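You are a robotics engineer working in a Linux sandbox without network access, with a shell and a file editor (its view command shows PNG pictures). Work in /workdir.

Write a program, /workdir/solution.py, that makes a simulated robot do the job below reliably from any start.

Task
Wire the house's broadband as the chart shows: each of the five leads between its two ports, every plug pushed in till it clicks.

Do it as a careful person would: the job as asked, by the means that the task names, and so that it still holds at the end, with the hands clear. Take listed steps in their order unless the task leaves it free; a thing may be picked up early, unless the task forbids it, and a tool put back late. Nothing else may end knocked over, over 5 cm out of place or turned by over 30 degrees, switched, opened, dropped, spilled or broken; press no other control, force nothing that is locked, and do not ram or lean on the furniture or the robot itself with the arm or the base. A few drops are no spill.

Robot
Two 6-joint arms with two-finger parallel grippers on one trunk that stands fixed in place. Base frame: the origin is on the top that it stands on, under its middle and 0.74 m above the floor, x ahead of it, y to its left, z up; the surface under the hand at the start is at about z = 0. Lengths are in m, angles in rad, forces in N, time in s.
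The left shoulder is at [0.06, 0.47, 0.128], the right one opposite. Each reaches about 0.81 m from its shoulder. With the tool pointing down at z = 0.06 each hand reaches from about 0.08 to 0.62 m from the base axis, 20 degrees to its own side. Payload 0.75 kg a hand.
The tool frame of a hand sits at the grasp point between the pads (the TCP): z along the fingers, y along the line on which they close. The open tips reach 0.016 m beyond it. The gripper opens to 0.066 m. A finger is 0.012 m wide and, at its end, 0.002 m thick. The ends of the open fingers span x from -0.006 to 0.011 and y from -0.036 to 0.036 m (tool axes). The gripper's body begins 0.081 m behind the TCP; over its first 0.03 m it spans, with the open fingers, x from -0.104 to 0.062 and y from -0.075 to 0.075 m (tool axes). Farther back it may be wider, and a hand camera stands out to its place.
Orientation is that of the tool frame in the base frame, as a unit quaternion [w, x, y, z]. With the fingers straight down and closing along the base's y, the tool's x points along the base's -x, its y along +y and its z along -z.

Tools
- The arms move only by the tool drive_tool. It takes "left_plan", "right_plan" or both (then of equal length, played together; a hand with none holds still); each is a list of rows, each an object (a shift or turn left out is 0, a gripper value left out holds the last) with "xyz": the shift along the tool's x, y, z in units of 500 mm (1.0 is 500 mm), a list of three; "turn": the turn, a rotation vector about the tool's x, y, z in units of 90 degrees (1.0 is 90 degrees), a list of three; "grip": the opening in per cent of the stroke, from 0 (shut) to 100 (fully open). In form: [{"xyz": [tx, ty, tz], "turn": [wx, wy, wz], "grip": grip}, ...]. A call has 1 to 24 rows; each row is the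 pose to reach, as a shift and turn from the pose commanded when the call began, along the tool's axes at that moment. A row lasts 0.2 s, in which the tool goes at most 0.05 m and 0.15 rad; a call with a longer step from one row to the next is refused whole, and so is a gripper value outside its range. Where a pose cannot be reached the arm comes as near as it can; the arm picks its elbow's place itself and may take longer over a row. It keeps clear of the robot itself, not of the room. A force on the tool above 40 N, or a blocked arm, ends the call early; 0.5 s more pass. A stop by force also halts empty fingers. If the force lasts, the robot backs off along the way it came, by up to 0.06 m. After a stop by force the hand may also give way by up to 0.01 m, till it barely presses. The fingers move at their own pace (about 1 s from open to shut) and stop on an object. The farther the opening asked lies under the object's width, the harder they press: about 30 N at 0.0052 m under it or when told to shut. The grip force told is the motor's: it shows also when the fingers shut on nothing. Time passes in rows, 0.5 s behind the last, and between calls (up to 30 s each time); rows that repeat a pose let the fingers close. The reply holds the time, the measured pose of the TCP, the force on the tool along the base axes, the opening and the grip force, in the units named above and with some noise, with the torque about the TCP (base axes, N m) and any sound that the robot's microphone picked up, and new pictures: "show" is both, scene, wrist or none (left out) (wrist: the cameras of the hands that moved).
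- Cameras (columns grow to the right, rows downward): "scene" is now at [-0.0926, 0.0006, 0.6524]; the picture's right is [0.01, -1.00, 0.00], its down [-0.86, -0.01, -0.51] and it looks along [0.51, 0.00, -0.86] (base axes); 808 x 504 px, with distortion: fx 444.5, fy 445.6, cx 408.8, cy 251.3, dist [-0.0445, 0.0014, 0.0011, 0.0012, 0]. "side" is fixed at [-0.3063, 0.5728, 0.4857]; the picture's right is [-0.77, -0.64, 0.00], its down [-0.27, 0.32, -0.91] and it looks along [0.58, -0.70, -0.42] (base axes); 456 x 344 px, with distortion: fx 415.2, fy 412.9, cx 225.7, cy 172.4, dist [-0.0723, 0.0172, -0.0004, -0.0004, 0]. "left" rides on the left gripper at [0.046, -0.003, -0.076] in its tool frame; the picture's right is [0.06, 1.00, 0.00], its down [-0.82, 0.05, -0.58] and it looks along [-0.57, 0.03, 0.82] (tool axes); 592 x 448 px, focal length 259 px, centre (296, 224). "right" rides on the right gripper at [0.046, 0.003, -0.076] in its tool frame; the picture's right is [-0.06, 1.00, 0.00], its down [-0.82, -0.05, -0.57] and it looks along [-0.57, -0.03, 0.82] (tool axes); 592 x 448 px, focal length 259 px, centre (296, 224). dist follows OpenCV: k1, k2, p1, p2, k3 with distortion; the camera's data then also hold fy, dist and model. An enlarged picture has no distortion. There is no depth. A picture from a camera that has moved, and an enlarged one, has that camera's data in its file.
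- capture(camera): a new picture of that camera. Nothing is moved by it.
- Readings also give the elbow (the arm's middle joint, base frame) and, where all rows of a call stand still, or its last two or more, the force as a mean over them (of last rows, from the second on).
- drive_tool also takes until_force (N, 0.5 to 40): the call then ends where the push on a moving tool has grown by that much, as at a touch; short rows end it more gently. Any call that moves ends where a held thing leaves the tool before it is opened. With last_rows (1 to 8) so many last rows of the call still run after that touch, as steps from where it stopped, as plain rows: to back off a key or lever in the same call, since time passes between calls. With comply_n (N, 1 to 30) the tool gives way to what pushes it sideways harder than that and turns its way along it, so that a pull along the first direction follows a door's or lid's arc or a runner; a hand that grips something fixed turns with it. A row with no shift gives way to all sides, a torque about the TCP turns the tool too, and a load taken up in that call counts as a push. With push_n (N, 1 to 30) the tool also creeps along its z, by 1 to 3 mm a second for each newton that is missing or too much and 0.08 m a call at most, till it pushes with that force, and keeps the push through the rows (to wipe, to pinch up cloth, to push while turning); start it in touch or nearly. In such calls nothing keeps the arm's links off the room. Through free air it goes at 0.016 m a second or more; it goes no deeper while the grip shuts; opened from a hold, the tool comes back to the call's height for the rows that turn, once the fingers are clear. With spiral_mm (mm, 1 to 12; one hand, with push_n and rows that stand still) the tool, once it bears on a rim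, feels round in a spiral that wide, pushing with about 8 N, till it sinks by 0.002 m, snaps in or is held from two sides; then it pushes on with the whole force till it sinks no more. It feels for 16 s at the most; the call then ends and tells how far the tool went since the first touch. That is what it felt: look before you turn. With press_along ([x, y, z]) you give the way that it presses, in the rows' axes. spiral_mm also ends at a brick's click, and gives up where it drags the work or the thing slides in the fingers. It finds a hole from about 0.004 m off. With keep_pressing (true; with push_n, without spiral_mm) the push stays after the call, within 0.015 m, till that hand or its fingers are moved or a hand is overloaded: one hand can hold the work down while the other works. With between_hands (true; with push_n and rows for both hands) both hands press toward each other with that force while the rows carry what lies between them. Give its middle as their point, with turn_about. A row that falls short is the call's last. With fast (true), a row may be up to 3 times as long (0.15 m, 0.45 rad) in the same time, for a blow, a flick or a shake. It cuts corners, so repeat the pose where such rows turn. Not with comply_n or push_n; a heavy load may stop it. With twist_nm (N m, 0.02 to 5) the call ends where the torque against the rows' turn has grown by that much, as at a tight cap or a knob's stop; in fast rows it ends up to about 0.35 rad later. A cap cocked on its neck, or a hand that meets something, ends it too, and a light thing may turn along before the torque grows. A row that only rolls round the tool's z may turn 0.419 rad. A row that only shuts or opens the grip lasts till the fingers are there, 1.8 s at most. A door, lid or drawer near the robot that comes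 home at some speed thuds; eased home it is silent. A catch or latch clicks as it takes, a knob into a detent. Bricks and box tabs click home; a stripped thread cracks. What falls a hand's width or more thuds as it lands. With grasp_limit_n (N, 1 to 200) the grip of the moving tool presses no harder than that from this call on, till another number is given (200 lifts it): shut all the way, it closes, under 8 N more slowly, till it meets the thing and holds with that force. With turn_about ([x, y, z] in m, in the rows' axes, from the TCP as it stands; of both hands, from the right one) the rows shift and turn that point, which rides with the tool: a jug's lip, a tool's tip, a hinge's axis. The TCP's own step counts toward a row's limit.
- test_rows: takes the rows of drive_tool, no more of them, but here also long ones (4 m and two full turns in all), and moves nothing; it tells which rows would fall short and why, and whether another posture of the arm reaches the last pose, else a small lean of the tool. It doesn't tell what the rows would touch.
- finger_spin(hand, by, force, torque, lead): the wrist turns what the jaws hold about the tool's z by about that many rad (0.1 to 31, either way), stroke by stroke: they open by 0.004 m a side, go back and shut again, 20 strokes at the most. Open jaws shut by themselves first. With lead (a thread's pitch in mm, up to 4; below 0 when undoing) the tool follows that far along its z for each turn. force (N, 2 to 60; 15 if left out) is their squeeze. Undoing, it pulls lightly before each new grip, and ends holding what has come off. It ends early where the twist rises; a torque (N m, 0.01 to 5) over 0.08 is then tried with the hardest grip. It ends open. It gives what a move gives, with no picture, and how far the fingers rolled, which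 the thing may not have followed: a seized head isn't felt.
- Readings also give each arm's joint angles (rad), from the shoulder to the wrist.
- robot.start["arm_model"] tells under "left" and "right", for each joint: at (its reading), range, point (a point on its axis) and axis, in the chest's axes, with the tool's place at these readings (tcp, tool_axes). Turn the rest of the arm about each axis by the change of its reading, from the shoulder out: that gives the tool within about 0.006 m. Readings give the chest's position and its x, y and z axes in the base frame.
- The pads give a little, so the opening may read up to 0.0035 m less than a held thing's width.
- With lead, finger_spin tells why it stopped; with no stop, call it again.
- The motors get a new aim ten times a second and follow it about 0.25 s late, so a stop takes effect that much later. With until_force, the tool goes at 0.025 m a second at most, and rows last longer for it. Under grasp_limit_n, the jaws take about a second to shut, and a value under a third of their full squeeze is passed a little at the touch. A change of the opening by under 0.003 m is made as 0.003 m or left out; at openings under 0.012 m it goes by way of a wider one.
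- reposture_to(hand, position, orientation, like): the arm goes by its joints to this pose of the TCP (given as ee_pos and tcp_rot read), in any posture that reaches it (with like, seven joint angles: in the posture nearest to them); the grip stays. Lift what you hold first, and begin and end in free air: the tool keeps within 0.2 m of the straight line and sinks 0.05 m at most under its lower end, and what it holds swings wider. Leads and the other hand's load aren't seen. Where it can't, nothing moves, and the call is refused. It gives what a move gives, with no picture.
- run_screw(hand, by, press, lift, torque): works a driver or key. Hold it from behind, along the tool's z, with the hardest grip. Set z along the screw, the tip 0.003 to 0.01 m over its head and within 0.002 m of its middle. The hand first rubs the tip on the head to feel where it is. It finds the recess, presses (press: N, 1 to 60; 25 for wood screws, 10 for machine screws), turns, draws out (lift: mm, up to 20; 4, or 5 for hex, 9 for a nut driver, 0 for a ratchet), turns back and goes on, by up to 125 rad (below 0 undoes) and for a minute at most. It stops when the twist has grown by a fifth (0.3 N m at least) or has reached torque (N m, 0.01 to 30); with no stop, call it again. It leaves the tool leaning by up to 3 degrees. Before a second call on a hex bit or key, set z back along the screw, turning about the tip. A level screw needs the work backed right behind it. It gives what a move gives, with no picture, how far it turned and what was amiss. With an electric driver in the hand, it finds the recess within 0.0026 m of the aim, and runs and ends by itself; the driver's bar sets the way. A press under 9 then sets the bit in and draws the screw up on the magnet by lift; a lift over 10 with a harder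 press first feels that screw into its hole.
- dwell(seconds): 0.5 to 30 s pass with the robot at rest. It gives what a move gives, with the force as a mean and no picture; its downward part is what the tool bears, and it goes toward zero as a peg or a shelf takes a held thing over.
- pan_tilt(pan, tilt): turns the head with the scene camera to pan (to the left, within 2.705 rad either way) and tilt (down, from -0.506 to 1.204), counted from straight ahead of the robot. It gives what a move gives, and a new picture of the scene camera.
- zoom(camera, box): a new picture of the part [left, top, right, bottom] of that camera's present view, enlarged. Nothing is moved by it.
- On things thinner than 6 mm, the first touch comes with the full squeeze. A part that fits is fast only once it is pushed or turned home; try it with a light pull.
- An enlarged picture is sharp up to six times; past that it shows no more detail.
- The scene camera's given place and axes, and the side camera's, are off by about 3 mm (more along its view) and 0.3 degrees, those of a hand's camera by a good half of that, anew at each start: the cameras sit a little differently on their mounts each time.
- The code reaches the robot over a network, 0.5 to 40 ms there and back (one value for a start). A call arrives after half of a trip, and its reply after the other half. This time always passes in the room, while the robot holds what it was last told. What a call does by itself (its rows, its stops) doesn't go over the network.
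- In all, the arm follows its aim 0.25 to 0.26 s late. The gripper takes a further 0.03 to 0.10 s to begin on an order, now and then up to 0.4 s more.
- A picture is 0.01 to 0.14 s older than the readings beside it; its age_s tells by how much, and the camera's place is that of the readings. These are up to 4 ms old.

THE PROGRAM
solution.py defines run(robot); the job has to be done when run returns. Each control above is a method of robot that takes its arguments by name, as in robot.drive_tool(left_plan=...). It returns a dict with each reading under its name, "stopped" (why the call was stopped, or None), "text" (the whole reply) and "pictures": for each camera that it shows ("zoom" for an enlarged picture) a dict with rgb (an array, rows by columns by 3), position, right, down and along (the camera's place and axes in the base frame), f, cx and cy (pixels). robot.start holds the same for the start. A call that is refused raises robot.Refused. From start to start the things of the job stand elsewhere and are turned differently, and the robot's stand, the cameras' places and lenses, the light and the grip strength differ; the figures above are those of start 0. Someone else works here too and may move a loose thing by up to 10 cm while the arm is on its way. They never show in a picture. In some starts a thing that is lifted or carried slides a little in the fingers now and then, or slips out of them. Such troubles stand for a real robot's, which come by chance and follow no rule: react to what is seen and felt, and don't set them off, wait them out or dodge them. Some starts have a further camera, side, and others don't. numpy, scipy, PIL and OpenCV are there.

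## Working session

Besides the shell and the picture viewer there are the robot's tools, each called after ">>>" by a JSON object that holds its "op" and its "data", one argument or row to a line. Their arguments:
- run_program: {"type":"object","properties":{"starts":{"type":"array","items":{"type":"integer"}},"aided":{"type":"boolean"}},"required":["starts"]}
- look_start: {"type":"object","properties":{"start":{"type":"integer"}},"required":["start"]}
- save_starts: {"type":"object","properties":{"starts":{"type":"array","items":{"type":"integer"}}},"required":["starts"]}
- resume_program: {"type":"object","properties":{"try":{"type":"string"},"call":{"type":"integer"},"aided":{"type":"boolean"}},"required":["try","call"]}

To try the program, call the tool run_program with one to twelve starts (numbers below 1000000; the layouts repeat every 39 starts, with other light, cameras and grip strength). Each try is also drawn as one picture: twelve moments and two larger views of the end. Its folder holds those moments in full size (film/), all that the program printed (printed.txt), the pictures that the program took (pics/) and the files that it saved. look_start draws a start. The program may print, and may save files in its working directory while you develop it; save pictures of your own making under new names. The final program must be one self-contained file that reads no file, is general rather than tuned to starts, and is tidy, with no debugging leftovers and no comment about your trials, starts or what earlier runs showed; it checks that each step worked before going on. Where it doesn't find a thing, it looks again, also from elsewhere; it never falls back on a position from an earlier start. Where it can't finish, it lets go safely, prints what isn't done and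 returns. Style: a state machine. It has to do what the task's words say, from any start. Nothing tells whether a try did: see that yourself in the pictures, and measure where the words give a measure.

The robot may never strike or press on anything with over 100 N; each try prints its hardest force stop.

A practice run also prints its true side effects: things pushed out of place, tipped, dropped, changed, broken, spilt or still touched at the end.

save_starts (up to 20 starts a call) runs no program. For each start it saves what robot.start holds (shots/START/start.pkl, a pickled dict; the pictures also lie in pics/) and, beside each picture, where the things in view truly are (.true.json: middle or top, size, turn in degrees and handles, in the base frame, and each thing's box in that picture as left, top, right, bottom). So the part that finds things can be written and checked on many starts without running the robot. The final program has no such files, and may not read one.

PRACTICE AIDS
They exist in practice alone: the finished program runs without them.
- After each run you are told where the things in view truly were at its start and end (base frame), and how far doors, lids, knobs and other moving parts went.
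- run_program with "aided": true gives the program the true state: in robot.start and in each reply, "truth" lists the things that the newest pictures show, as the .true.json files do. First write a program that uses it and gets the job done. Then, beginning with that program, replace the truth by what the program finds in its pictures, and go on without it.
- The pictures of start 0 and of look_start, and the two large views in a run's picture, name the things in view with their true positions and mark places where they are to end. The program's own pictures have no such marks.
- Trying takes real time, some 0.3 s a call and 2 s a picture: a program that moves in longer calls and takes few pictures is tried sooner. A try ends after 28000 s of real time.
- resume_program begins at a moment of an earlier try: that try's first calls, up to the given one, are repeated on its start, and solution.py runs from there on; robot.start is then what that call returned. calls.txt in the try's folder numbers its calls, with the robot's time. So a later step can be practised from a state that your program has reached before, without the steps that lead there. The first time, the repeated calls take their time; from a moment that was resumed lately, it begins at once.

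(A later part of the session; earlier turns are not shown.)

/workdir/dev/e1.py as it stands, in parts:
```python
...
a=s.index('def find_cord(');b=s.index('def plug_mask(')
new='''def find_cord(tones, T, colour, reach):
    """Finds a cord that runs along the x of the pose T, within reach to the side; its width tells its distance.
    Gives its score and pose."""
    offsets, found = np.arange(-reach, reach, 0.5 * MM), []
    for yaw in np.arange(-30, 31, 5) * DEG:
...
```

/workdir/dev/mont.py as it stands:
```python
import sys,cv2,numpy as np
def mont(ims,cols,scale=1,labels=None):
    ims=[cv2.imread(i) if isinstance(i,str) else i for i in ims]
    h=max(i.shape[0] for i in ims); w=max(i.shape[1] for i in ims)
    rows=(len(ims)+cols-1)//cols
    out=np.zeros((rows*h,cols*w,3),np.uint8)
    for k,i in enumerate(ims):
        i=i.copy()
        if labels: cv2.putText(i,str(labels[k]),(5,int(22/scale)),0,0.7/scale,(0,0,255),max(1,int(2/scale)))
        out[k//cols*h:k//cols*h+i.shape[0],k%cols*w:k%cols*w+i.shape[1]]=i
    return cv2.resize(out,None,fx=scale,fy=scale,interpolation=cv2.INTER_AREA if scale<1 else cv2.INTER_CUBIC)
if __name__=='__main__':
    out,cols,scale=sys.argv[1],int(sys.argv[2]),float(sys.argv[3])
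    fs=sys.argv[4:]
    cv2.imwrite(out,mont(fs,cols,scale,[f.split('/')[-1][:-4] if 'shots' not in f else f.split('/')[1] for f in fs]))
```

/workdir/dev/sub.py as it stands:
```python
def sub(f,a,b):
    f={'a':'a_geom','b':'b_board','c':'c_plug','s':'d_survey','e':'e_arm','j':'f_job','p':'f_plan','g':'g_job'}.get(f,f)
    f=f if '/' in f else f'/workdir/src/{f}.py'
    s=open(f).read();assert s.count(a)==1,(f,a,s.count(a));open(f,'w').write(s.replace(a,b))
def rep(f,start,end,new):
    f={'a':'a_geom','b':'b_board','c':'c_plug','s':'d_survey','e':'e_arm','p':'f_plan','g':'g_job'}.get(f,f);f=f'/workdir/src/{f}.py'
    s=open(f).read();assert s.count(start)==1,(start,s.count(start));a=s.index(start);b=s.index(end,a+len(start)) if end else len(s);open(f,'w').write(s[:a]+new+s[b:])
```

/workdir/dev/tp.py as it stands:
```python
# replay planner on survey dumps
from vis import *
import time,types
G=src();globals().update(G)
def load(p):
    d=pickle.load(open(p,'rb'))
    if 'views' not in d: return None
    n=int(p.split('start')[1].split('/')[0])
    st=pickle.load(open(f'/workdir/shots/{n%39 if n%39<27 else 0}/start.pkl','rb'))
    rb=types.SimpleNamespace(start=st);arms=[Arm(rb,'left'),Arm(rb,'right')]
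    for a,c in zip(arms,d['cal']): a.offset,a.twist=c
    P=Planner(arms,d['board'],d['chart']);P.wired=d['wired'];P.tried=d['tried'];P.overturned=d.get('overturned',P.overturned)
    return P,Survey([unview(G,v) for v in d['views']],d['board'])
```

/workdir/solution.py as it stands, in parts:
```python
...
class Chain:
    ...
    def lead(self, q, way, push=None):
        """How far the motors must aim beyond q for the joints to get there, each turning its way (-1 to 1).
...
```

```bash
cd /workdir/dev && python3 - <<'E'
import glob,cv2
from mont import mont
fs=[f for r,ks in ((223,(89,90,92)),(110,(24,26,28,73,74)),(196,(34,35))) for k in ks for f in glob.glob(f'/workdir/runs/080_start{r}/s{k:03d}_*')]
cv2.imwrite('v/m.png',mont([cv2.resize(cv2.imread(f),(400,300)) for f in fs],4,1,[f.split('/')[-1] for f in fs]))
E
grep -h ' held ' ../runs/080_start110/log.txt | awk '{printf "%s ", $4}'; echo; grep -h ' held ' ../runs/0[78]*/log.txt | awk '{print int($4*20)/20, $3}' | sort | uniq -c; cat ../src/c_plug.py
```

```text
0.907 0.967 0.926 0.961 0.926 0.95 0.644 0.757 0.922 0.873 0.962 0.926 0.934 0.906 0.897 0.957 0.902 0.765 0.794 1 0.946 0.946 0.992 0.95 0.883 0.878 0.889 0.812 0.921 0.897 0.915 
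      5 0 lift
      5 0 stopped
      1 0.3 False
      3 0.35 False
      1 0.4 False
      1 0.45 False
      2 0.55 False
      4 0.55 True
      7 0.6 True
      2 0.65 False
      9 0.65 True
      6 0.7 True
     26 0.75 True
     78 0.8 True
      3 0.85 False
    263 0.85 True
    705 0.9 True
   1170 0.95 True
     97 1 True


# ------------------------------------------------------------------ the plugs
# A plug's frame: origin in the middle of the boot's front face, x to the tip, z on the contacts' side.

NOSE = np.array([[-2, -5.9, -4], [13, 5.9, 4]]) * MM
BOOT = np.array([[-24, -7, -6], [0, 7, 6]]) * MM
TAIL = np.array([[-60, -3.5, -3.5], [-24, 3.5, 3.5]]) * MM
TIP = pose((NOSE[1, 0], 0, 0))
CONTACTS = np.array([10.25, 0, 4.05]) * MM
CONTACT_YS = (np.arange(8) - 3.5) * 1.03 * MM
LYING_HEIGHT, CORD_RADIUS = BOOT[1, 2], 2.1 * MM
GRASPED = np.array([-10, 0, 0]) * MM  # where the fingers take it
BOOT_SIDE, BOOT_FRONT, BOOT_BACK, NOSE_SIDE, NOSE_TIP, SLEEVE, CONTACT_SIDE, CONTACT_END = range(8)

# Hues as log(red / green) and log(blue / green), less those of the table top.
HUES = {"grey": (-0.06, 0.13), "blue": (-0.45, 0.62), "green": (-0.60, -0.39),
        "yellow": (0.13, -1.05), "red": (1.0, 0.03)}


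def hue_of(tones):
    return tones[..., [0, 2]] - tones[..., 1:2]


def likeness(tones, colour):
    """From 0 to 1: how much these tones (logs less the table's) look like a lead's colour."""
    aim = np.array(HUES[colour], np.float32)
    size, hue = norm(aim), hue_of(tones)
    part = hue @ aim / size ** 2
    off = np.abs(hue @ (aim[::-1] * [1, -1]).astype(np.float32)) / size
    like = ((part - (0.5 if colour == "yellow" else 0.25)) / 0.3).clip(0, 1)
    like *= (2 - off / (0.05 + 0.13 * size)).clip(0, 1)
    if colour == "grey":
        like *= (3.2 - part).clip(0, 1) * ((tones[..., 1] + 1.3) / 0.3).clip(0, 1)
    return like


def behind(eye, points, box):
    """Which points this box hides from the eye."""
    rays = eye - points + 1e-9
    a, b = (box[0] - points) / rays, (box[1] - points) / rays
    leave = np.maximum(a, b).min(1)
    return (leave > np.minimum(a, b).max(1)) & (leave > 0.002)


def outline_box(edges, eye, box, radius, tags):
    """Adds the outline of a box with rounded edges; tags are for its long, front and back edges."""
    middle, half = box.mean(0), (box[1] - box[0]) / 2 - radius
    for axis, signs in itertools.product(range(3), itertools.product((-1, 1), repeat=2)):
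        corner, along = np.insert(signs, axis, 0), np.eye(3)[axis]
        place = middle + corner * half
        outward = unit(np.cross(along, eye - place))
        outward *= np.sign(outward @ corner)
        tag = tags[0] if axis == 0 else tags[1] if corner[0] > 0 else tags[2]
        if tag is not None and (outward * corner >= 0).all():
            place, span = place + radius * outward, 0.9 * half[axis] * along
            edges.line(place - span, place + span, outward, 14 if axis == 0 else 9, tag=tag)


def plug_edges(T, contacts=False):
    """The edges that a plug shows to a camera when its pose to the camera is T."""
    eye, edges = inv(T)[:3, 3], Edges()
    outline_box(edges, eye, BOOT, 1.7 * MM, (BOOT_SIDE, BOOT_FRONT, BOOT_BACK))
    outline_box(edges, eye, NOSE, 0.4 * MM, (NOSE_SIDE, NOSE_TIP, None))
    across = unit(np.cross([1, 0, 0], eye))
    for s in (-across, across):
        edges.line([-26 * MM, 0, 0] + 4.5 * MM * s, [-33 * MM, 0, 0] + 3.2 * MM * s, s, 6, tag=SLEEVE)
    if contacts:
        x, _, z = CONTACTS
        for y, s in itertools.product(CONTACT_YS, (-1, 1)):
            side, end = y + s * 0.335 * MM, x + s * 2.2 * MM
            edges.line((x - 1.5 * MM, side, z), (x + 1.5 * MM, side, z), (0, s, 0), 2, 1, 0.35 * MM, CONTACT_SIDE)
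            edges.line((end, y - 1e-5, z), (end, y + 1e-5, z), (s, 0, 0), 1, 1, 0.6 * MM, CONTACT_END)
    table = edges.table()
    points, on_boot = table[:, :3], table[:, 11] <= BOOT_BACK
    hidden = np.where(on_boot, behind(eye, points, NOSE.clip([0, -1, -1], 1)) | behind(eye, points, TAIL),
                      behind(eye, points, BOOT + [[-0.4 * MM], [0.4 * MM]]))
    return table[~hidden]


class Tones:
    """A picture as tones relative to the table top, smoothed to suit things at this distance."""

    def __init__(self, view, white, distance, hidden=None):
        self.view, self.hidden = view, hidden
        self.image = logs(blur(view.rgb, max(0.6, 0.35 * MM * view.f / distance))) - logs(white)

    def at(self, T, points, shifts=None):
        """Tones at a model's points, for each shift (camera's axes) if given, and whether they are in sight."""
        points = move(T, points).astype(np.float32)
        if shifts is not None:
            points = points + shifts.astype(np.float32)[:, None]
        pixels = self.view.pixels(points).astype(np.float32)
        usable = self.view.inside(pixels)
        if self.hidden is not None:
            usable &= sample(self.hidden, pixels) < 0.5
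        return sample(self.image, pixels), usable


def plug_scores(tones, T, shifts, colour, gap=1.3 * MM):
    """How well a plug of this colour shows at pose T, moved by each of the shifts: up to 1."""
    table = plug_edges(T)[::2]
    tag = table[:, 11]
    inner, usable = tones.at(T, table[:, :3] - gap * table[:, 6:9], shifts)
    outer, _ = tones.at(T, table[:, :3] + gap * table[:, 6:9], shifts)
    on_nose = np.isin(tag, (NOSE_SIDE, NOSE_TIP))
    fits = np.where(on_nose, np.maximum(likeness(inner, "grey"), 0.5 * (tag == NOSE_TIP)), likeness(inner, colour))
    step = inner - outer
    contrast = (norm(hue_of(step)) / np.where(on_nose, 0.12, 0.6 * norm(np.array(HUES[colour]))))
    contrast = np.maximum(contrast, np.abs(step[..., 1]) / (0.3 if colour == "grey" else 0.8)).clip(0, 1)
    score = (fits * (0.25 + 0.75 * contrast) * usable).mean(1)
    nose, _ = tones.at(T, grid([3.5 * MM, 6.5 * MM], [-2.5 * MM, 2.5 * MM], [3 * MM]), shifts)
    boot, _ = tones.at(T, grid(np.array([-20, -12, -4]) * MM, [-3.5 * MM, 3.5 * MM], [5 * MM]), shifts)
    paler = ((nose[..., 2].mean(1) - np.median(boot[..., 2], 1)) / (0.1 if colour == "blue" else 0.25)).clip(0, 1)
    return 0.6 * score + 0.2 * likeness(boot, colour).mean(1) + 0.2 * likeness(nose, "grey").mean(1) * paler


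def nose_is_plain(tones, T):
    """Whether a plug's nose shows nothing of its contacts, as when it lies on its back or on its side."""
    strip, _ = tones.at(T, grid(np.arange(3, 10.6, 0.5), [-2, 0, 2], [4]) * MM)
    return np.ptp(strip.reshape(-1, 3, 3).mean(1), axis=0).max() < 0.2


def find_contacts(view, T, reach, scales):
    """Moves a plug's pose onto the stripes of its contacts: by up to reach along and across the plug,
    and nearer or farther by these scales. Gives that pose and the match, up to 1."""
    step, tones, best = 0.1 * MM, logs(view.rgb[..., 2]), (T, -1.0)
    xs, ys = np.arange(-36, 28) * step, np.arange(-54, 55) * step
    stripes = np.abs(ys[:, None] - CONTACT_YS).min(1) < 0.335 * MM
    pattern = -blur(np.outer(np.abs(xs) < 2.2 * MM, stripes), 1.5)
    along, across = (int(distance / step) for distance in reach)
    xs, ys = np.arange(-36 - along, 28 + along) * step, np.arange(-54 - across, 55 + across) * step
    for scale in scales:
        P = pose(move(T, CONTACTS) * (scale - 1)) @ T
        plane = sample(tones, view.pixels(move(P, CONTACTS + grid(xs, ys, [0])))).reshape(len(xs), len(ys))
        match = cv2.matchTemplate(plane - blur(plane, 8), pattern - blur(pattern, 8), cv2.TM_CCOEFF_NORMED)
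        i, j = np.unravel_index(match.argmax(), match.shape)
        if match[i, j] > best[1]:
            best = P @ pose(((i - along) * step, (j - across) * step, 0)), float(match[i, j])
    return best


def best_pose(tones, poses, shifts, colour):
    """The best score and pose among the poses moved by the shifts."""
    scores = np.array([plug_scores(tones, T, shifts, colour) for T in poses])
    i, j = np.unravel_index(scores.argmax(), scores.shape)
    return float(scores[i, j]), pose(shifts[j]) @ poses[i]


def fit_plug(tones, T, spread, reach, scales, pitches, yaws):
    """Refines a plug's pose in a close picture; spread tells how far each coordinate may be off.
    It starts from where the contacts show, at each of these pitches and yaws (degrees) till the edges fit well.
    Gives the fit, and whether the contacts show."""
    view, prior = tones.view, (T, np.array(spread, float))
    anchored, match = find_contacts(view, T, reach, scales)
    if match < 0.55:
        return fit_edges(view, T, plug_edges, prior, np.array([1.8, 1.3, 0.9, 0.6]) * MM, tones.hidden), False
    best, reaches = None, np.array([1.2, 0.8, 0.6, 0.4, 0.3]) * MM
    for pitch, yaw in sorted(grid(pitches, yaws).tolist(), key=lambda angles: norm(np.array(angles))):
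        start = anchored @ pose(CONTACTS, (0, pitch * DEG, yaw * DEG)) @ pose(-CONTACTS)
        fit = fit_edges(view, start, lambda P: plug_edges(P, True), prior, reaches, tones.hidden)
        merit = fit.share() + 0.3 * fit.share(BOOT_SIDE, BOOT_FRONT) - 0.2 * difference(T, fit.T)[4] ** 2
        if best is None or merit > best[0]:
            best = merit, fit
        if merit > 1.2:
            break
    return best[1], True


def find_lying(tones, T, colour, reach):
    """Finds a plug on the table, within reach of the pose T; its cord may hold it tipped.
    Gives its score, its fit and whether the contacts show."""
    across, found = np.arange(-reach, reach + MM, 1.3 * MM), []
    shifts = grid(across, across, np.array([-0.3, 0, 0.3]) * reach) @ T[:3, :3].T
    spread = [5 * MM] * 3 + [7 * DEG, 7 * DEG, 6 * DEG]
    for roll, pitch in sorted(grid([0, 24, -24], [0, 16, 32, -16]) * DEG, key=norm):
        tipped = pose(turn=(0, pitch, 0)) @ pose(turn=(roll, 0, 0))
        poses = [T @ pose(turn=(0, 0, yaw)) @ tipped for yaw in np.arange(-15, 16, 5) * DEG]
        score, P = best_pose(tones, poses, shifts, colour)
        fit, contacts = fit_plug(tones, P, spread, (4 * MM, 3 * MM), np.linspace(0.92, 1.08, 5), [-8, 0, 8], [-4, 0, 4])
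        found.append((score + fit.share() + 0.2 * contacts - 0.1 * np.hypot(roll, pitch), score, fit, contacts))
        if contacts and fit.share() + score > 1.8:
            break
    return max(found, key=lambda entry: entry[0])[1:]


def find_held(tones, T):
    """Finds a plug between the fingers, where it may have slid and tipped from the pose T."""
    spread = [6 * MM, 2 * MM, 5 * MM, 1 * DEG, 10 * DEG, 1 * DEG]
    return fit_plug(tones, T, spread, (16 * MM, 2.5 * MM), np.linspace(0.88, 1.12, 7), range(-24, 25, 6), [0])


def find_cord(tones, T, colour, reach):
    """Finds a cord that runs along the x of the pose T, within reach to the side; its width tells its distance.
    Gives its score and pose."""
    offsets, found = np.arange(-reach, reach, 0.5 * MM), []
    for yaw in np.arange(-30, 31, 5) * DEG:
        P, shifts = T @ pose(GRASPED, (0, 0, yaw)) @ pose(-GRASPED), offsets[:, None] * T[:3, 1]
        strips = (tones.at(P, grid(np.arange(-22, 4, 2), ys, [0]) * MM, shifts) for ys in ([-1.5, 0, 1.5], [-5, 5]))
        on, beside = ((likeness(strip, colour) * usable).mean(1) for strip, usable in strips)
        scores = ndimage.gaussian_filter1d(on - 0.4 * beside, 2) - 0.1 * (offsets / reach) ** 2 - 0.2 * yaw ** 2
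        found.append((scores.max(), pose(shifts[scores.argmax()]) @ P))
    score, T = max(found, key=lambda entry: entry[0])
    for search in (2.2 * MM, 1.5 * MM):
        edges, across = Edges(), unit(np.cross([1, 0, 0], inv(T)[:3, 3]))
        for s in (-across, across):
            edges.line(2 * GRASPED + CORD_RADIUS * s, CORD_RADIUS * s, s, 20)
        table = edges.table()
        normal, sides, _, seen = find_edges(tones.view, T, table, search, tones.hidden)
        both = seen[:20] & seen[20:]
        if both.sum() < 8:
            return 0, T
        expected, shown = (np.median(((pixels[20:] - pixels[:20]) * normal[20:]).sum(1)[both])
                           for pixels in (tones.view.pixels(move(T, table[:, :3])), sides))
        T = pose(move(T, GRASPED) * (np.clip(expected / shown, 0.8, 1.2) - 1)) @ T
    return score, T


def plug_mask(view, T):
    """What a plug at this pose hides in a picture."""
    mask = np.zeros((view.height, view.width), np.uint8)
    for box in (NOSE, BOOT):
        corners = view.pixels(move(T, grid(*(box + [[-0.3 * MM], [0.3 * MM]]).T)))
        cv2.fillConvexPoly(mask, cv2.convexHull(corners.round().astype(np.int32)), 1)
    return mask.astype(np.float32)
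```

View /workdir/dev/v/m.png

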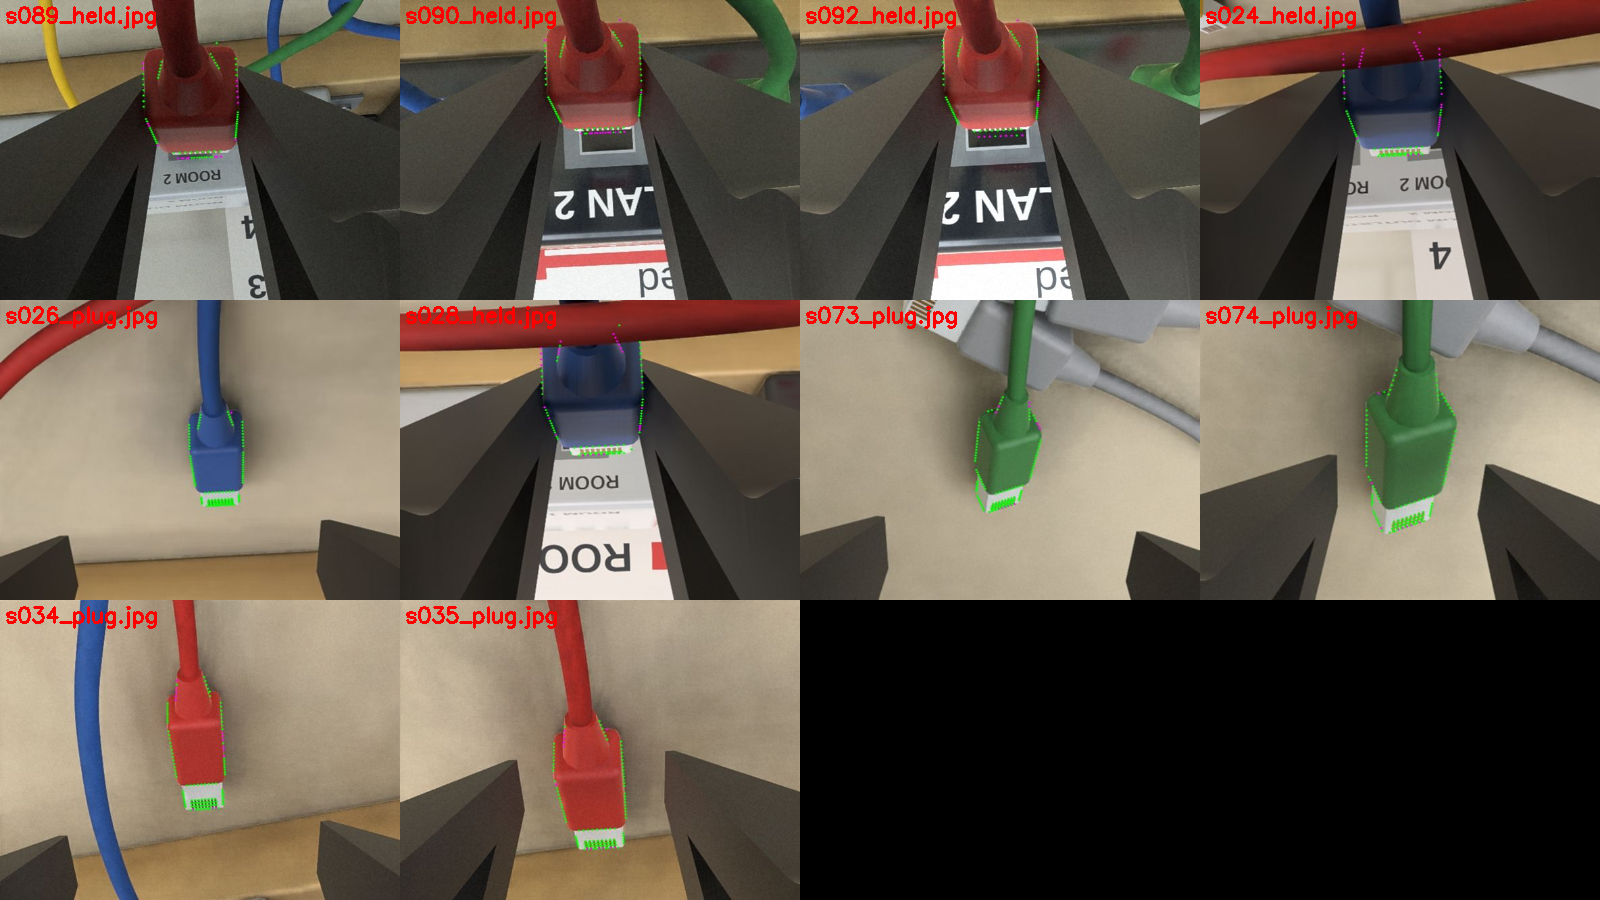

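```bash
cd /workdir/dev && awk '$1>223 && $1<262' ../runs/080_start196/log.txt | cut -c1-200; python3 top.py 080_start196 3,4,5,6 0.15 0.52 -0.25 0.3; grep -h 'trouble' ../runs/0[78]*/log.txt | grep -v survey | cut -d' ' -f3- | sed 's/\(grey\|blue\|green\|yellow\|red\|left\|right\)/X/g; s/row [0-9]*//' | sort | uniq -c | sort -rn | head -20
```

```text
      224.3 go r moved [-1021 -1338 1468 531 -18 -1225] err [-5 -8 3 2 3 -5] lead [3 -2 -3 1 0 2] tcp [-2 -1 1] q [ 0.1  -0.61  2.13  0.01  1.6   0.17]
224.3 state survey 
   224.3 survey red>ROOM 4 wire0 0.5 | red>ROOM 4 lay0 2.0 | red>ROOM 4 draw175 5.2 | red>ROOM 4 draw165 5.3 | red>ROOM 4 draw185 5.3 | red>ROOM 4 draw195 5.5 | red>ROOM 4 draw205 5.5 | red>ROOM 4 dra
224.3 step red ROOM 4 right wire 0 
224.3 state hover 
      233.8 go r moved [1001 1254 -951 -572 -390 1388] err [-1 5 -8 1 7 1] lead [1 -11 8 -7 -10 1] tcp [1 -0 -0] q [ 1.1   0.65  1.19 -0.56  1.2   1.55]
   233.8 plug 0.957 True 0.902 [-2.1 -0.1 -0.2 -0.2 0.5 0.9] s034
233.8 state descend 
      235.3 go r moved [7 -10 12 -1 -10 -8] err [2 4 -13 0 11 0] lead [1 -42 13 -6 -14 -3] tcp [-0 1 2] q [ 1.1   0.64  1.2  -0.56  1.19  1.55]
      237.2 go r moved [-52 79 20 -18 -107 11] err [-3 2 -0 -0 1 1] lead [0 -8 0 -6 -5 2] tcp [1 -1 -1] q [ 1.05  0.71  1.22 -0.58  1.08  1.56]
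   238.3 plug 0.864 True 0.905 [12.5 -2.6 0.8 0.2 0.7 1.2] s035
238.3 state straddle 
      241.1 go r moved [-10 9 4 9 -34 -32] err [18 6 2 7 1 9] lead [-20 -11 -2 -7 -5 -12] tcp [-9 6 -5] q [ 1.04  0.72  1.23 -0.57  1.05  1.53]
      243.3 go r moved [-11 -15 -2 0 -5 -18] err [20 -3 3 3 -5 9] lead [-23 -36 -19 -9 1 -12] tcp [-9 8 0] q [ 1.03  0.71  1.23 -0.57  1.04  1.51]
      245.0 go r moved [-2 -0 16 -7 -15 -5] err [19 -3 8 1 -10 -1] lead [-22 -3 -7 -7 7 -2] tcp [-9 8 -1] q [ 1.02  0.71  1.24 -0.58  1.03  1.51]
   245.0 down [-3.1 1.1 -0.3 0.0 0.0 0.0] [-1.2  4.2  2.8] 
      247.0 go r moved [4 30 -39 -12 5 17] err [19 -9 -12 -2 7 2] lead [-22 3 -4 -4 -10 0] tcp [-6 10 9] q [ 1.03  0.74  1.2  -0.58  1.03  1.52]
      249.2 go r moved [1 -8 21 -15 -26 1] err [34 -14 -7 -12 -1 5] lead [-37 8 8 6 -3 -8] tcp [-11 16 11] q [ 1.03  0.73  1.23 -0.6   1.    1.52]
   249.2 down [-7.7 8.4 8.4 0.0 0.0 0.0] [-4.5  3.1 15.9] 
249.2 trouble straddle the fingers did not get down beside the lead 
249.2 state recover 
      252.6 go r moved [36 -75 15 22 68 -10] err [-2 1 -3 6 -1 -5] lead [4 -39 3 -6 4 2] tcp [0 0 -0] q [ 1.06  0.65  1.24 -0.58  1.07  1.51]
252.6 state let_go 
253.3 state withdraw 
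      256.3 go r moved [-9 -68 -296 76 314 -216] err [-1 -5 21 3 -9 -1] lead [-2 -1 -37 -3 11 -2] tcp [-1 -2 -5] q [ 1.06  0.59  0.95 -0.51  1.38  1.3 ]
      260.4 go r moved [-941 -1190 1185 519 208 -1112] err [13 -6 1 -0 -1 12] lead [-16 -5 -2 3 3 -14] tcp [-1 2 1] q [ 0.12 -0.6   2.13  0.01  1.59  0.18]
260.4 state survey 
   260.4 survey red>ROOM 4 lay30 2.7 | red>ROOM 4 lay45 2.9 | red>ROOM 4 wire0 3.0 | red>ROOM 4 lay55 3.1 | red>ROOM 4 lay65 3.4 | red>ROOM 4 lay0 4.5 | red>ROOM 4 lay75 4.6 | red>ROOM 4 draw195 6.0 |
260.4 step red ROOM 4 right lay 0.03 
260.4 state hover 
14 surveys
     35 hover the X lead is not where it was seen 
     30 lift the plug does not show in the fingers as it should 
     19 grasp the fingers did not close on the lead alone 
     16 straddle the fingers did not get down beside the lead 
      8 descend the X lead is not where it was seen 
      6 descend the fingers did not get down beside the lead 
      5 lift the plug has slid too far in the fingers 
      5 lift the X arm stopped in  (X hand): the held thing X the tool 
      5 lay_down the X arm fell short of its aim 
      3 hover the hand cannot get at the X lead 
      2 lay_down the X arm stopped in  (X hand): the force on the tool passed its limit at 40 N (the readings are from after the stop) 
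      2 descend the hand cannot get at the X lead 
      2 carry the plug does not show in the fingers as it should 
      2 carry LAN 4 is not in sight 
      1 line_up the plug does not show in the fingers as it should 
      1 lift the X arm does not reach that far 
      1 let_go the X arm fell short of its aim 
      1 hover the X arm does not reach that far 
      1 draw_out the X arm stopped in  (X hand): the arm was blocked 
      1 descend the X arm fell short of its aim 
```

View /workdir/dev/v/m.png

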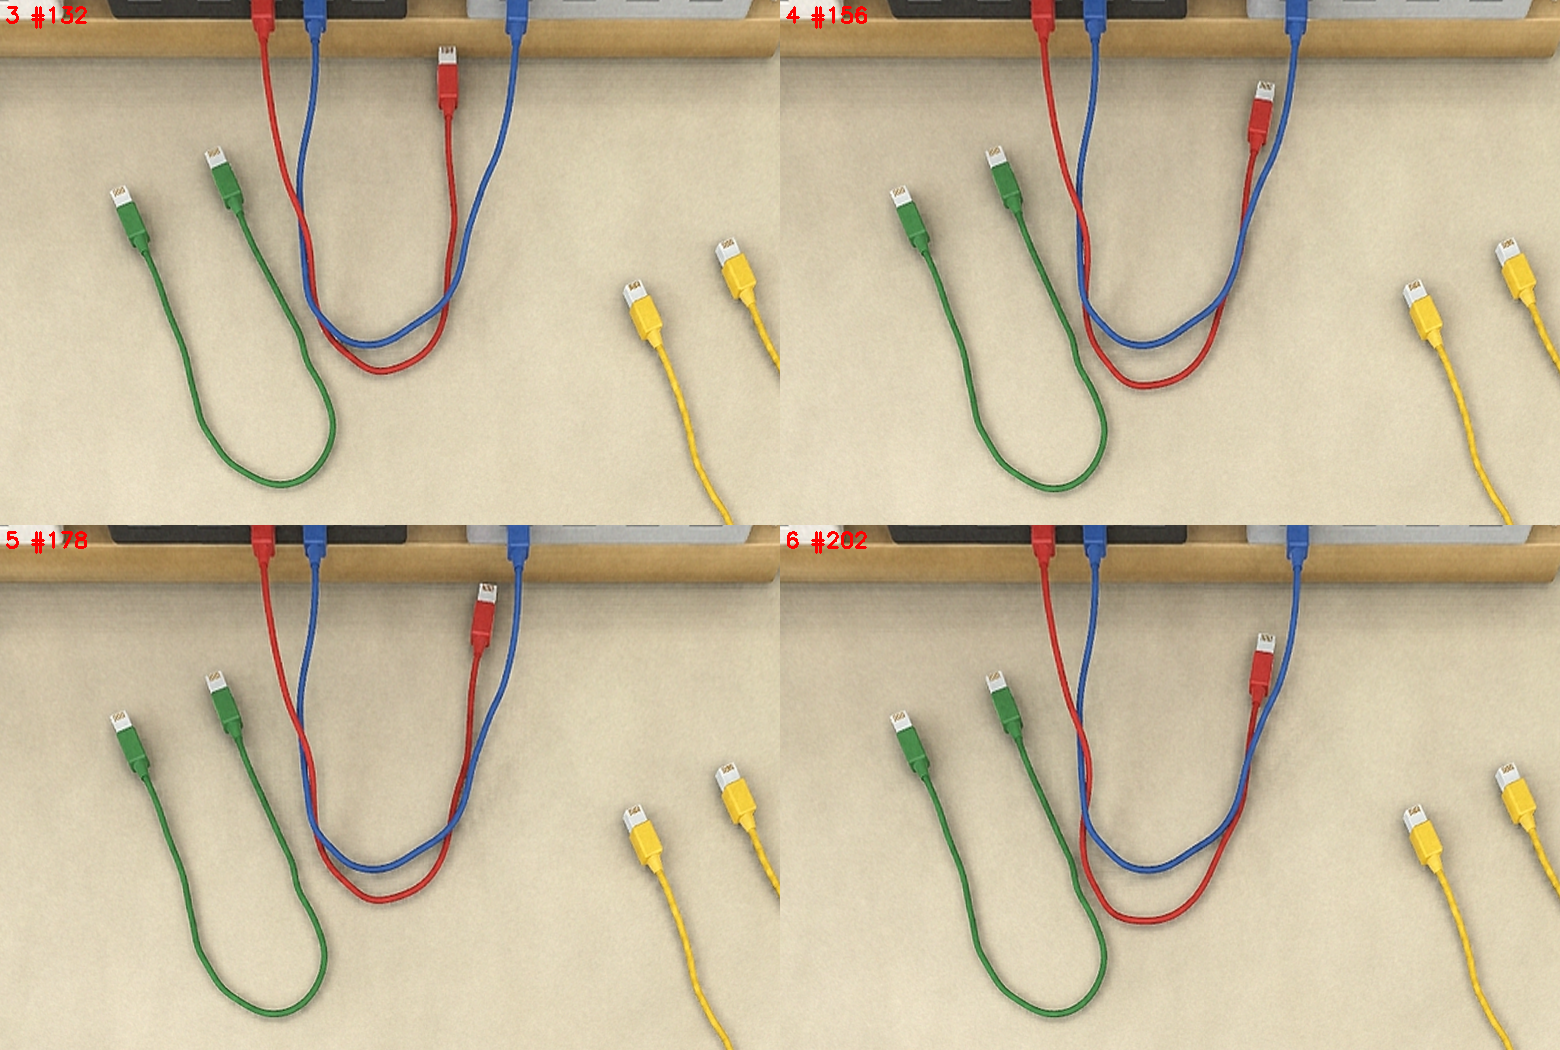

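```bash
cd /workdir && cat dev/build.py; cat src/a_geom.py src/b_board.py
```

```text
import sys,glob,re
final='--final' in sys.argv
parts=[open(f).read() for f in sorted(glob.glob('/workdir/src/*.py'))]
extra=[open('/workdir/dev/'+f).read() for f in sys.argv[1:] if f[0]!='-']
s=''.join(parts)
if final:
    s=''.join(l for l in s.splitlines(True) if not l.strip().startswith('trace('))
    assert 'trace' not in s
elif not any('def trace' in e for e in extra): s+='\n\ndef trace(*a,**k): pass\n'
s+=''.join('\n\n'+e for e in extra)
compile(s,'solution.py','exec')
open('/workdir/solution.py','w').write(s)
"""Wires the broadband board: each of the five leads between the two ports that the chart gives it.

The head camera finds the ports, reads the chart and, before each errand, surveys the table. The Planner
chooses an errand: to wire a plug, or first to lay it clear or draw it out from under other leads. The Job,
a state machine, carries it out. A hand's camera guides the fingers onto the plug and the plug's tip into
its port, and the push grows till the click is heard.
"""

import itertools
from contextlib import suppress
from dataclasses import dataclass, replace

import cv2
import numpy as np
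from scipy import ndimage
from scipy.optimize import linear_sum_assignment
from scipy.spatial.transform import Rotation

MM = 0.001
DEG = np.pi / 180


# ------------------------------------------------------------------ geometry

def rot(vector):
    return Rotation.from_rotvec(vector).as_matrix()


def rotvec(matrix):
    return Rotation.from_matrix(matrix).as_rotvec()


def pose(position=(0, 0, 0), turn=(0, 0, 0)):
    """A 4 x 4 pose from a position and a rotation vector or matrix."""
    T = np.eye(4)
    T[:3, :3] = turn if np.ndim(turn) == 2 else rot(turn)
    T[:3, 3] = position
    return T


def flat_pose(x, y, z, yaw):
    return pose((x, y, z), (0, 0, yaw))


def inv(T):
    return pose(-T[:3, :3].T @ T[:3, 3], T[:3, :3].T)


def move(T, points):
    return np.asarray(points) @ T[:3, :3].T + T[:3, 3]


def difference(A, B):
    """Shift and turn that take pose A to pose B, along the axes of A."""
    D = inv(A) @ B
    return np.r_[D[:3, 3], rotvec(D[:3, :3])]


def stepped(T, step):
    return T @ pose(step[:3], step[3:])


def spread_at(T, spread):
    """The covariance of a small step in one frame, given its spreads in a frame that lies at T in it."""
    R = T[:3, :3]
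    A = np.block([[R, np.cross(T[:3, 3], R.T).T], [np.zeros((3, 3)), R]]) * spread
    return A @ A.T


def heading(way):
    return np.arctan2(way[1], way[0])


def yaw_of(T):
    return heading(T[:3, 0])


def unit(v):
    return v / np.maximum(np.linalg.norm(v, axis=-1, keepdims=True), 1e-12)


def norm(v):
    return np.linalg.norm(v, axis=-1)


def grid(*axes):
    return np.stack(np.meshgrid(*axes, indexing="ij"), -1).reshape(-1, len(axes))


def blur(image, sigma):
    return cv2.GaussianBlur(np.asarray(image, np.float32), (0, 0), sigma)


def logs(rgb):
    return np.log(np.asarray(rgb, np.float32) + 5)


class View:
    """A picture without distortion, and the pose that is read for its camera."""

    def __init__(self, picture):
        self.rgb = np.asarray(picture["rgb"], np.float32)[..., :3]
        self.height, self.width = self.rgb.shape[:2]
        self.f = float(picture["f"])
        self.centre = np.array([picture["cx"], picture["cy"]], float) - 0.5
        axes = np.array([picture["right"], picture["down"], picture["along"]], float).T
        self.T = pose(picture["position"], rot(rotvec(axes)))

    def pixels(self, points):
        """Where points, given in the camera's frame, fall in the picture."""
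        return self.f * points[..., :2] / np.maximum(points[..., 2:], 1e-3) + self.centre

    def margin(self, pixels):
        """How far places lie inside the picture's rim."""
        u, v = pixels[..., 0], pixels[..., 1]
        return np.minimum(np.minimum(u, self.width - 1 - u), np.minimum(v, self.height - 1 - v))

    def inside(self, pixels, margin=1):
        return self.margin(pixels) >= margin


def sample(image, pixels):
    """Bilinear samples of an image at an array of (column, row) places."""
    flat = np.asarray(pixels, np.float32).reshape(-1, 2)
    padded = np.zeros((-(-len(flat) // 1024) * 1024, 2), np.float32)
    padded[:len(flat)] = flat
    out = cv2.remap(image, padded.reshape(-1, 1024, 2), None, cv2.INTER_LINEAR, borderMode=cv2.BORDER_REPLICATE)
    return out.reshape((-1,) + image.shape[2:])[:len(flat)].reshape(pixels.shape[:-1] + image.shape[2:])


# -------------------------------------------------------------- edge fitting

class Edges:
    """Points on a model's edges: place, direction, the side that counts as outward, the step in
    brightness expected that way (0: any change of colour), how far to search at most, and a tag."""

    def __init__(self):
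        self.parts = []

    def line(self, start, end, outward, count, step=0, reach=1.0, tag=0):
        start, end = np.array(start, float), np.array(end, float)
        places = start + (end - start) * ((np.arange(count) + 0.5) / count)[:, None]
        self.parts.append(np.c_[places, np.tile(np.r_[unit(end - start), outward, step, reach, tag], (count, 1))])

    def table(self):
        return np.vstack(self.parts) if self.parts else np.zeros((0, 12))


def find_edges(view, T, table, reach, hidden=None):
    """Looks across each model edge for the picture's edge. Gives the image normals, the places found,
    which points could be looked at and which of them showed an edge."""
    points = move(T, table[:, :3])
    pixels = view.pixels(points)
    along = unit(view.pixels(move(T, table[:, :3] + 1e-4 * table[:, 3:6])) - pixels)
    normal = along[:, ::-1] * [1, -1]
    outward = view.pixels(move(T, table[:, :3] + 1e-4 * table[:, 6:9])) - pixels
    normal *= np.where((normal * outward).sum(1) < 0, -1, 1)[:, None]
    limit = np.maximum(np.minimum(reach, table[:, 10]) * view.f / points[:, 2].clip(0.02), 1.6)
    half = int(min(limit.max(), 40)) + 3
    offsets = np.arange(-half, half + 1.0)
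    lines = pixels[:, None] + offsets[:, None] * normal[:, None]
    profile = sum(sample(view.rgb, lines + k * along[:, None]) for k in (-1.2, 0, 1.2)) / 3
    slope = ndimage.gaussian_filter1d(profile, 0.8, axis=1, order=1)
    strength = np.where(table[:, 9:10] == 0, norm(slope) / np.sqrt(3), slope.mean(2) * table[:, 9:10])
    peak = np.zeros(strength.shape, bool)
    peak[:, 1:-1] = (strength[:, 1:-1] >= strength[:, :-2]) & (strength[:, 1:-1] > strength[:, 2:])
    peak &= (np.abs(offsets) <= limit[:, None]) & (strength > 1.5)
    merit = np.where(peak, np.sqrt(strength.clip(0)) * np.exp(-0.7 * (offsets / limit[:, None]) ** 2), 0)
    best = merit.argmax(1).clip(1, len(offsets) - 2)
    rows = np.arange(len(table))
    a, b, c = (strength[rows, best + k] for k in (-1, 0, 1))
    shift = offsets[best] + (0.5 * (a - c) / np.minimum(a - 2 * b + c, -1e-6)).clip(-1, 1)
    visible = view.inside(pixels, 3) & (points[:, 2] > 0.02)
    if hidden is not None:
        visible &= sample(hidden, pixels) < 0.5
    return normal, pixels + shift[:, None] * normal, visible, visible & (merit[rows, best] > 0)


class Fit:
    """A model's pose in the camera's frame, and how well the picture bears it out."""

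    def __init__(self, T, table, visible, agree, information):
        self.T, self.table, self.visible, self.agree, self.information = T, table, visible, agree, information

    def share(self, *tags):
        """The share of the visible edge points, of these tags or of all, that lie on edges."""
        chosen = self.visible & (np.isin(self.table[:, 11], tags) if tags else True)
        return (self.agree & chosen).sum() / max(chosen.sum(), 6)

    def count(self, *tags):
        return int((self.agree & np.isin(self.table[:, 11], tags)).sum())


def fit_edges(view, T, model, prior, reaches, hidden=None):
    """Moves the pose T (model to camera) till the edges of model(T) lie on the picture's.
    prior is (pose, spread or covariance of its six coordinates); reaches are search widths in m."""
    mean, spread = prior
    belief = np.linalg.inv(spread) if np.ndim(spread) == 2 else np.diag(1 / np.square(spread))
    for reach in reaches:
        table = model(T)
        normal, found, visible, seen = find_edges(view, T, table, reach, hidden)
        tolerance = max(0.4 * reach * view.f / max(T[2, 3], 0.03), 0.7)
        for _ in range(4):
            points = move(T, table[:, :3])
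            error = ((found - view.pixels(points)) * normal).sum(1)
            pull = np.c_[normal, -(normal * points[:, :2]).sum(1) / points[:, 2]] * view.f / points[:, 2:]
            pull = pull @ T[:3, :3]
            J = np.c_[pull, np.cross(table[:, :3], pull)]
            weight = seen / (1 + (error / tolerance) ** 2) ** 2 / (2 * tolerance) ** 2
            information = J.T @ (J * weight[:, None])
            T = stepped(T, np.linalg.solve(information + belief, J.T @ (weight * error) + belief @ difference(T, mean)))
    error = ((found - view.pixels(move(T, table[:, :3]))) * normal).sum(1)
    return Fit(T, table, visible, seen & (np.abs(error) < 1.5 * tolerance), information)


# ------------------------------------------------------------------ the board
# Its frame: origin in the middle of the port LAN 2, x into the ports, y to the left, z up.

PORTS = {"LINE": 181.2 * MM, "WAN": 80 * MM}
PORTS.update({f"LAN {k + 1}": (34 - 34 * k) * MM for k in range(4)})
PORTS.update({f"ROOM {k + 1}": (-165.7 - 42 * k) * MM for k in range(4)})
PORT_Y = np.array(list(PORTS.values()))
FACE_STEP = np.array([-1 if name[1:3] == "AN" else 1 for name in PORTS])  # the router's face is the dark one
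PORT_HEIGHT = 0.055
BOARD_ENDS = (-0.345, 0.25)


def port_pose(board, name):
    return board @ pose((0, PORTS[name], 0))


def port_edges(names):
    """The edges of these ports' holes and frames, tagged with the port's number."""
    edges = Edges()
    for number, name in enumerate(PORTS):
        if name not in names:
            continue
        y = PORTS[name]
        for x, w, h, step in ((-0.4 * MM, 6.5 * MM, 4.5 * MM, 1), (0, 11 * MM, 8.5 * MM, FACE_STEP[number])):
            for s in (-1, 1):
                edges.line((x, y + s * w, -0.85 * h), (x, y + s * w, 0.85 * h), (0, s, 0), 8, step, 3 * MM, number)
                edges.line((x, y - 0.85 * w, s * h), (x, y + 0.85 * w, s * h), (0, 0, s), 10, step, 3 * MM, number)
    return edges.table()


def port_scores(view, poses, table, hidden=None):
    """For each pose of the board (to the camera): how much of these edges the picture shows."""
    middle = poses[len(poses) // 2]
    table = table[view.inside(view.pixels(move(middle, table[:, :3])), -view.width / 3)][1::4]
    if len(table) == 0:
        return np.zeros(len(poses))
    points = (table[:, None, :3] + [[-1.2 * MM], [1.2 * MM]] * table[:, None, 6:9]).astype(np.float32)
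    distance = move(middle, table[:, :3])[:, 2].mean()
    grey = logs(blur(view.rgb.mean(2), max(0.6, 0.5 * MM * view.f / distance)))
    scores = []
    for part in np.array_split(poses.astype(np.float32), len(poses) // 2000 + 1):
        pixels = view.pixels(np.einsum("nij,pkj->npki", part[:, :3, :3], points, optimize=True)
                             + part[:, None, None, :3, 3])
        tones, usable = sample(grey, pixels), view.inside(pixels)
        if hidden is not None:
            usable &= sample(hidden, pixels) < 0.5
        steps = (tones[..., 1] - tones[..., 0]) * table[:, 9]
        scores.append(((steps.clip(-0.3, 0.3) - 0.05) * usable.all(2)).sum(1))
    return np.concatenate(scores)


def shifted(poses, shifts):
    """Each pose moved by each shift."""
    out = np.repeat(np.asarray(poses), len(shifts), 0)
    out[:, :3, 3] += np.tile(shifts, (len(poses), 1))
    return out


def find_board(view):
    """The board's pose from a picture of the head camera, or None."""
    to_camera = inv(view.T)
    xs, ys = np.arange(0.25, 0.65, MM), np.arange(-0.6, 0.6, MM)
    places = np.c_[grid(xs, ys), np.full(len(xs) * len(ys), PORT_HEIGHT)]
    grey = logs(blur(view.rgb.mean(2), 0.7))

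    def tone(dy, dz):
        return sample(grey, view.pixels(move(to_camera, places + [0, dy * MM, dz * MM]))).reshape(len(xs), len(ys))

    frame = np.min([tone(9, 0), tone(-9, 0), tone(0, 6.7), tone(0, -6.7)], 0)
    holes = (frame - np.max([tone(3, 0), tone(-3, 0)], 0)).clip(0, 0.4)
    candidates = []
    for yaw in np.arange(-15, 15.1, 0.4) * DEG:
        total = sum(np.roll(holes, (round(np.sin(yaw) * y / MM), -round(np.cos(yaw) * y / MM)), (0, 1)) for y in PORT_Y)
        i, j = np.unravel_index(total.argmax(), total.shape)
        candidates.append(to_camera @ flat_pose(xs[i], ys[j], PORT_HEIGHT, yaw))
    table = port_edges(PORTS)
    T = candidates[port_scores(view, np.array(candidates), table).argmax()]
    fit = fit_edges(view, T, lambda _: table, (T, [0.01, 0.01, 1e-4, 1e-3, 1e-3, 0.05]), np.array([2.5, 1.5, 1]) * MM)
    found = sum(fit.share(number) > 0.4 for number in range(len(PORTS)))
    return view.T @ fit.T if found >= 9 and fit.share() > 0.6 else None


def sight_ports(view, hidden, camera, board, names, spread):
    """Fits these ports in a picture of a hand's camera. spread tells how far the tool's pose may be off."""
    to_camera, in_tool = inv(camera), camera @ inv(view.T) @ board
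    reach = 3 * spread[0]
    across = np.linspace(-reach, reach, 1 + 2 * int(np.ceil(reach / MM)))
    turns = np.arange(-int(spread[5] / DEG), int(spread[5] / DEG) + 1) * 2.5 * DEG
    shifts = grid(across, across, [-reach / 2, 0, reach / 2])
    poses = shifted([to_camera @ pose(turn=(0, 0, turn)) @ in_tool for turn in turns], shifts)
    table = port_edges(names)
    middles = (poses @ np.r_[table[:, :3].mean(0), 1])[:, :3]
    places = view.pixels(middles)
    scores = port_scores(view, poses, table, hidden) - 0.5 * (np.tile(norm(shifts), len(turns)) / reach) ** 2
    prior, fits = (to_camera @ in_tool, spread_at(inv(in_tool), spread)), []
    for _ in range(3):  # a label may score higher than a half-hidden port, but it does not fit as well
        best = scores.argmax()
        fits.append(fit_edges(view, poses[best], lambda _: table, prior, np.array([2, 1.4, 1, 0.7]) * MM, hidden))
        if fits[-1].share() > 0.9:
            break
        scores[norm(places - places[best]) < reach / 3 * view.f / middles[best, 2]] = -np.inf
    return max(fits, key=Fit.share)
```

```bash
cd /workdir/dev && python3 - <<'E'
from sub import sub
sub('a','''chooses an errand: to wire a plug, or first to lay it clear or draw it out from under other leads. The Job,
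a state machine, carries it out. A hand's camera guides the fingers onto the plug and the plug's tip into
its port, and the push grows till the click is heard.
''','''chooses an errand: to wire a plug, or first to lay it clear, to draw it out from under other leads, or to
shift or turn over its whole lead. The Job, a state machine, carries it out. A hand's camera guides the
fingers onto the plug and the plug's tip into its port, and the push grows till the click is heard.
''')
E
sed -i 's/0\[456\]\*/0[5678]*/' fz.py; (python3 fz.py 11 > /tmp/fz1.txt 2>&1 &) ; python3 fz.py 12; sleep 15; cat /tmp/fz1.txt
cd /workdir && python3 dev/build.py --final && awk 'length>120{print FILENAME": "FNR}' solution.py; python3 - <<'E'
import ast,re,collections
s=open('/workdir/solution.py').read();t=ast.parse(s)
W=collections.Counter(re.findall(r'\w+',s))
names=set()
for n in ast.walk(t):
    if isinstance(n,(ast.FunctionDef,ast.ClassDef)): names.add(n.name)
    elif isinstance(n,ast.Name) and isinstance(n.ctx,ast.Store): names.add(n.id)
    elif isinstance(n,ast.Attribute) and isinstance(n.ctx,ast.Store): names.add(n.attr)
print('once:',[n for n in names if W[n]<2])
for f in ast.walk(t):
    if isinstance(f,ast.FunctionDef):
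        st={n.id for n in ast.walk(f) if isinstance(n,ast.Name) and isinstance(n.ctx,ast.Store)}|{a.arg for a in f.args.args}
        ld={n.id for n in ast.walk(f) if isinstance(n,ast.Name) and isinstance(n.ctx,ast.Load)}
        if st-ld-{'_','self'}: print(f.name,st-ld)
print(len(s.splitlines()),re.findall(r'(?i).*\b(?:trial|debug|truth|open\(|pickle|earlier run|start \d).*',s))
E
```

```text
183 plans
no step /workdir/runs/069_start67/s261.pkl 9
183 plans
once: []
1891 []
```

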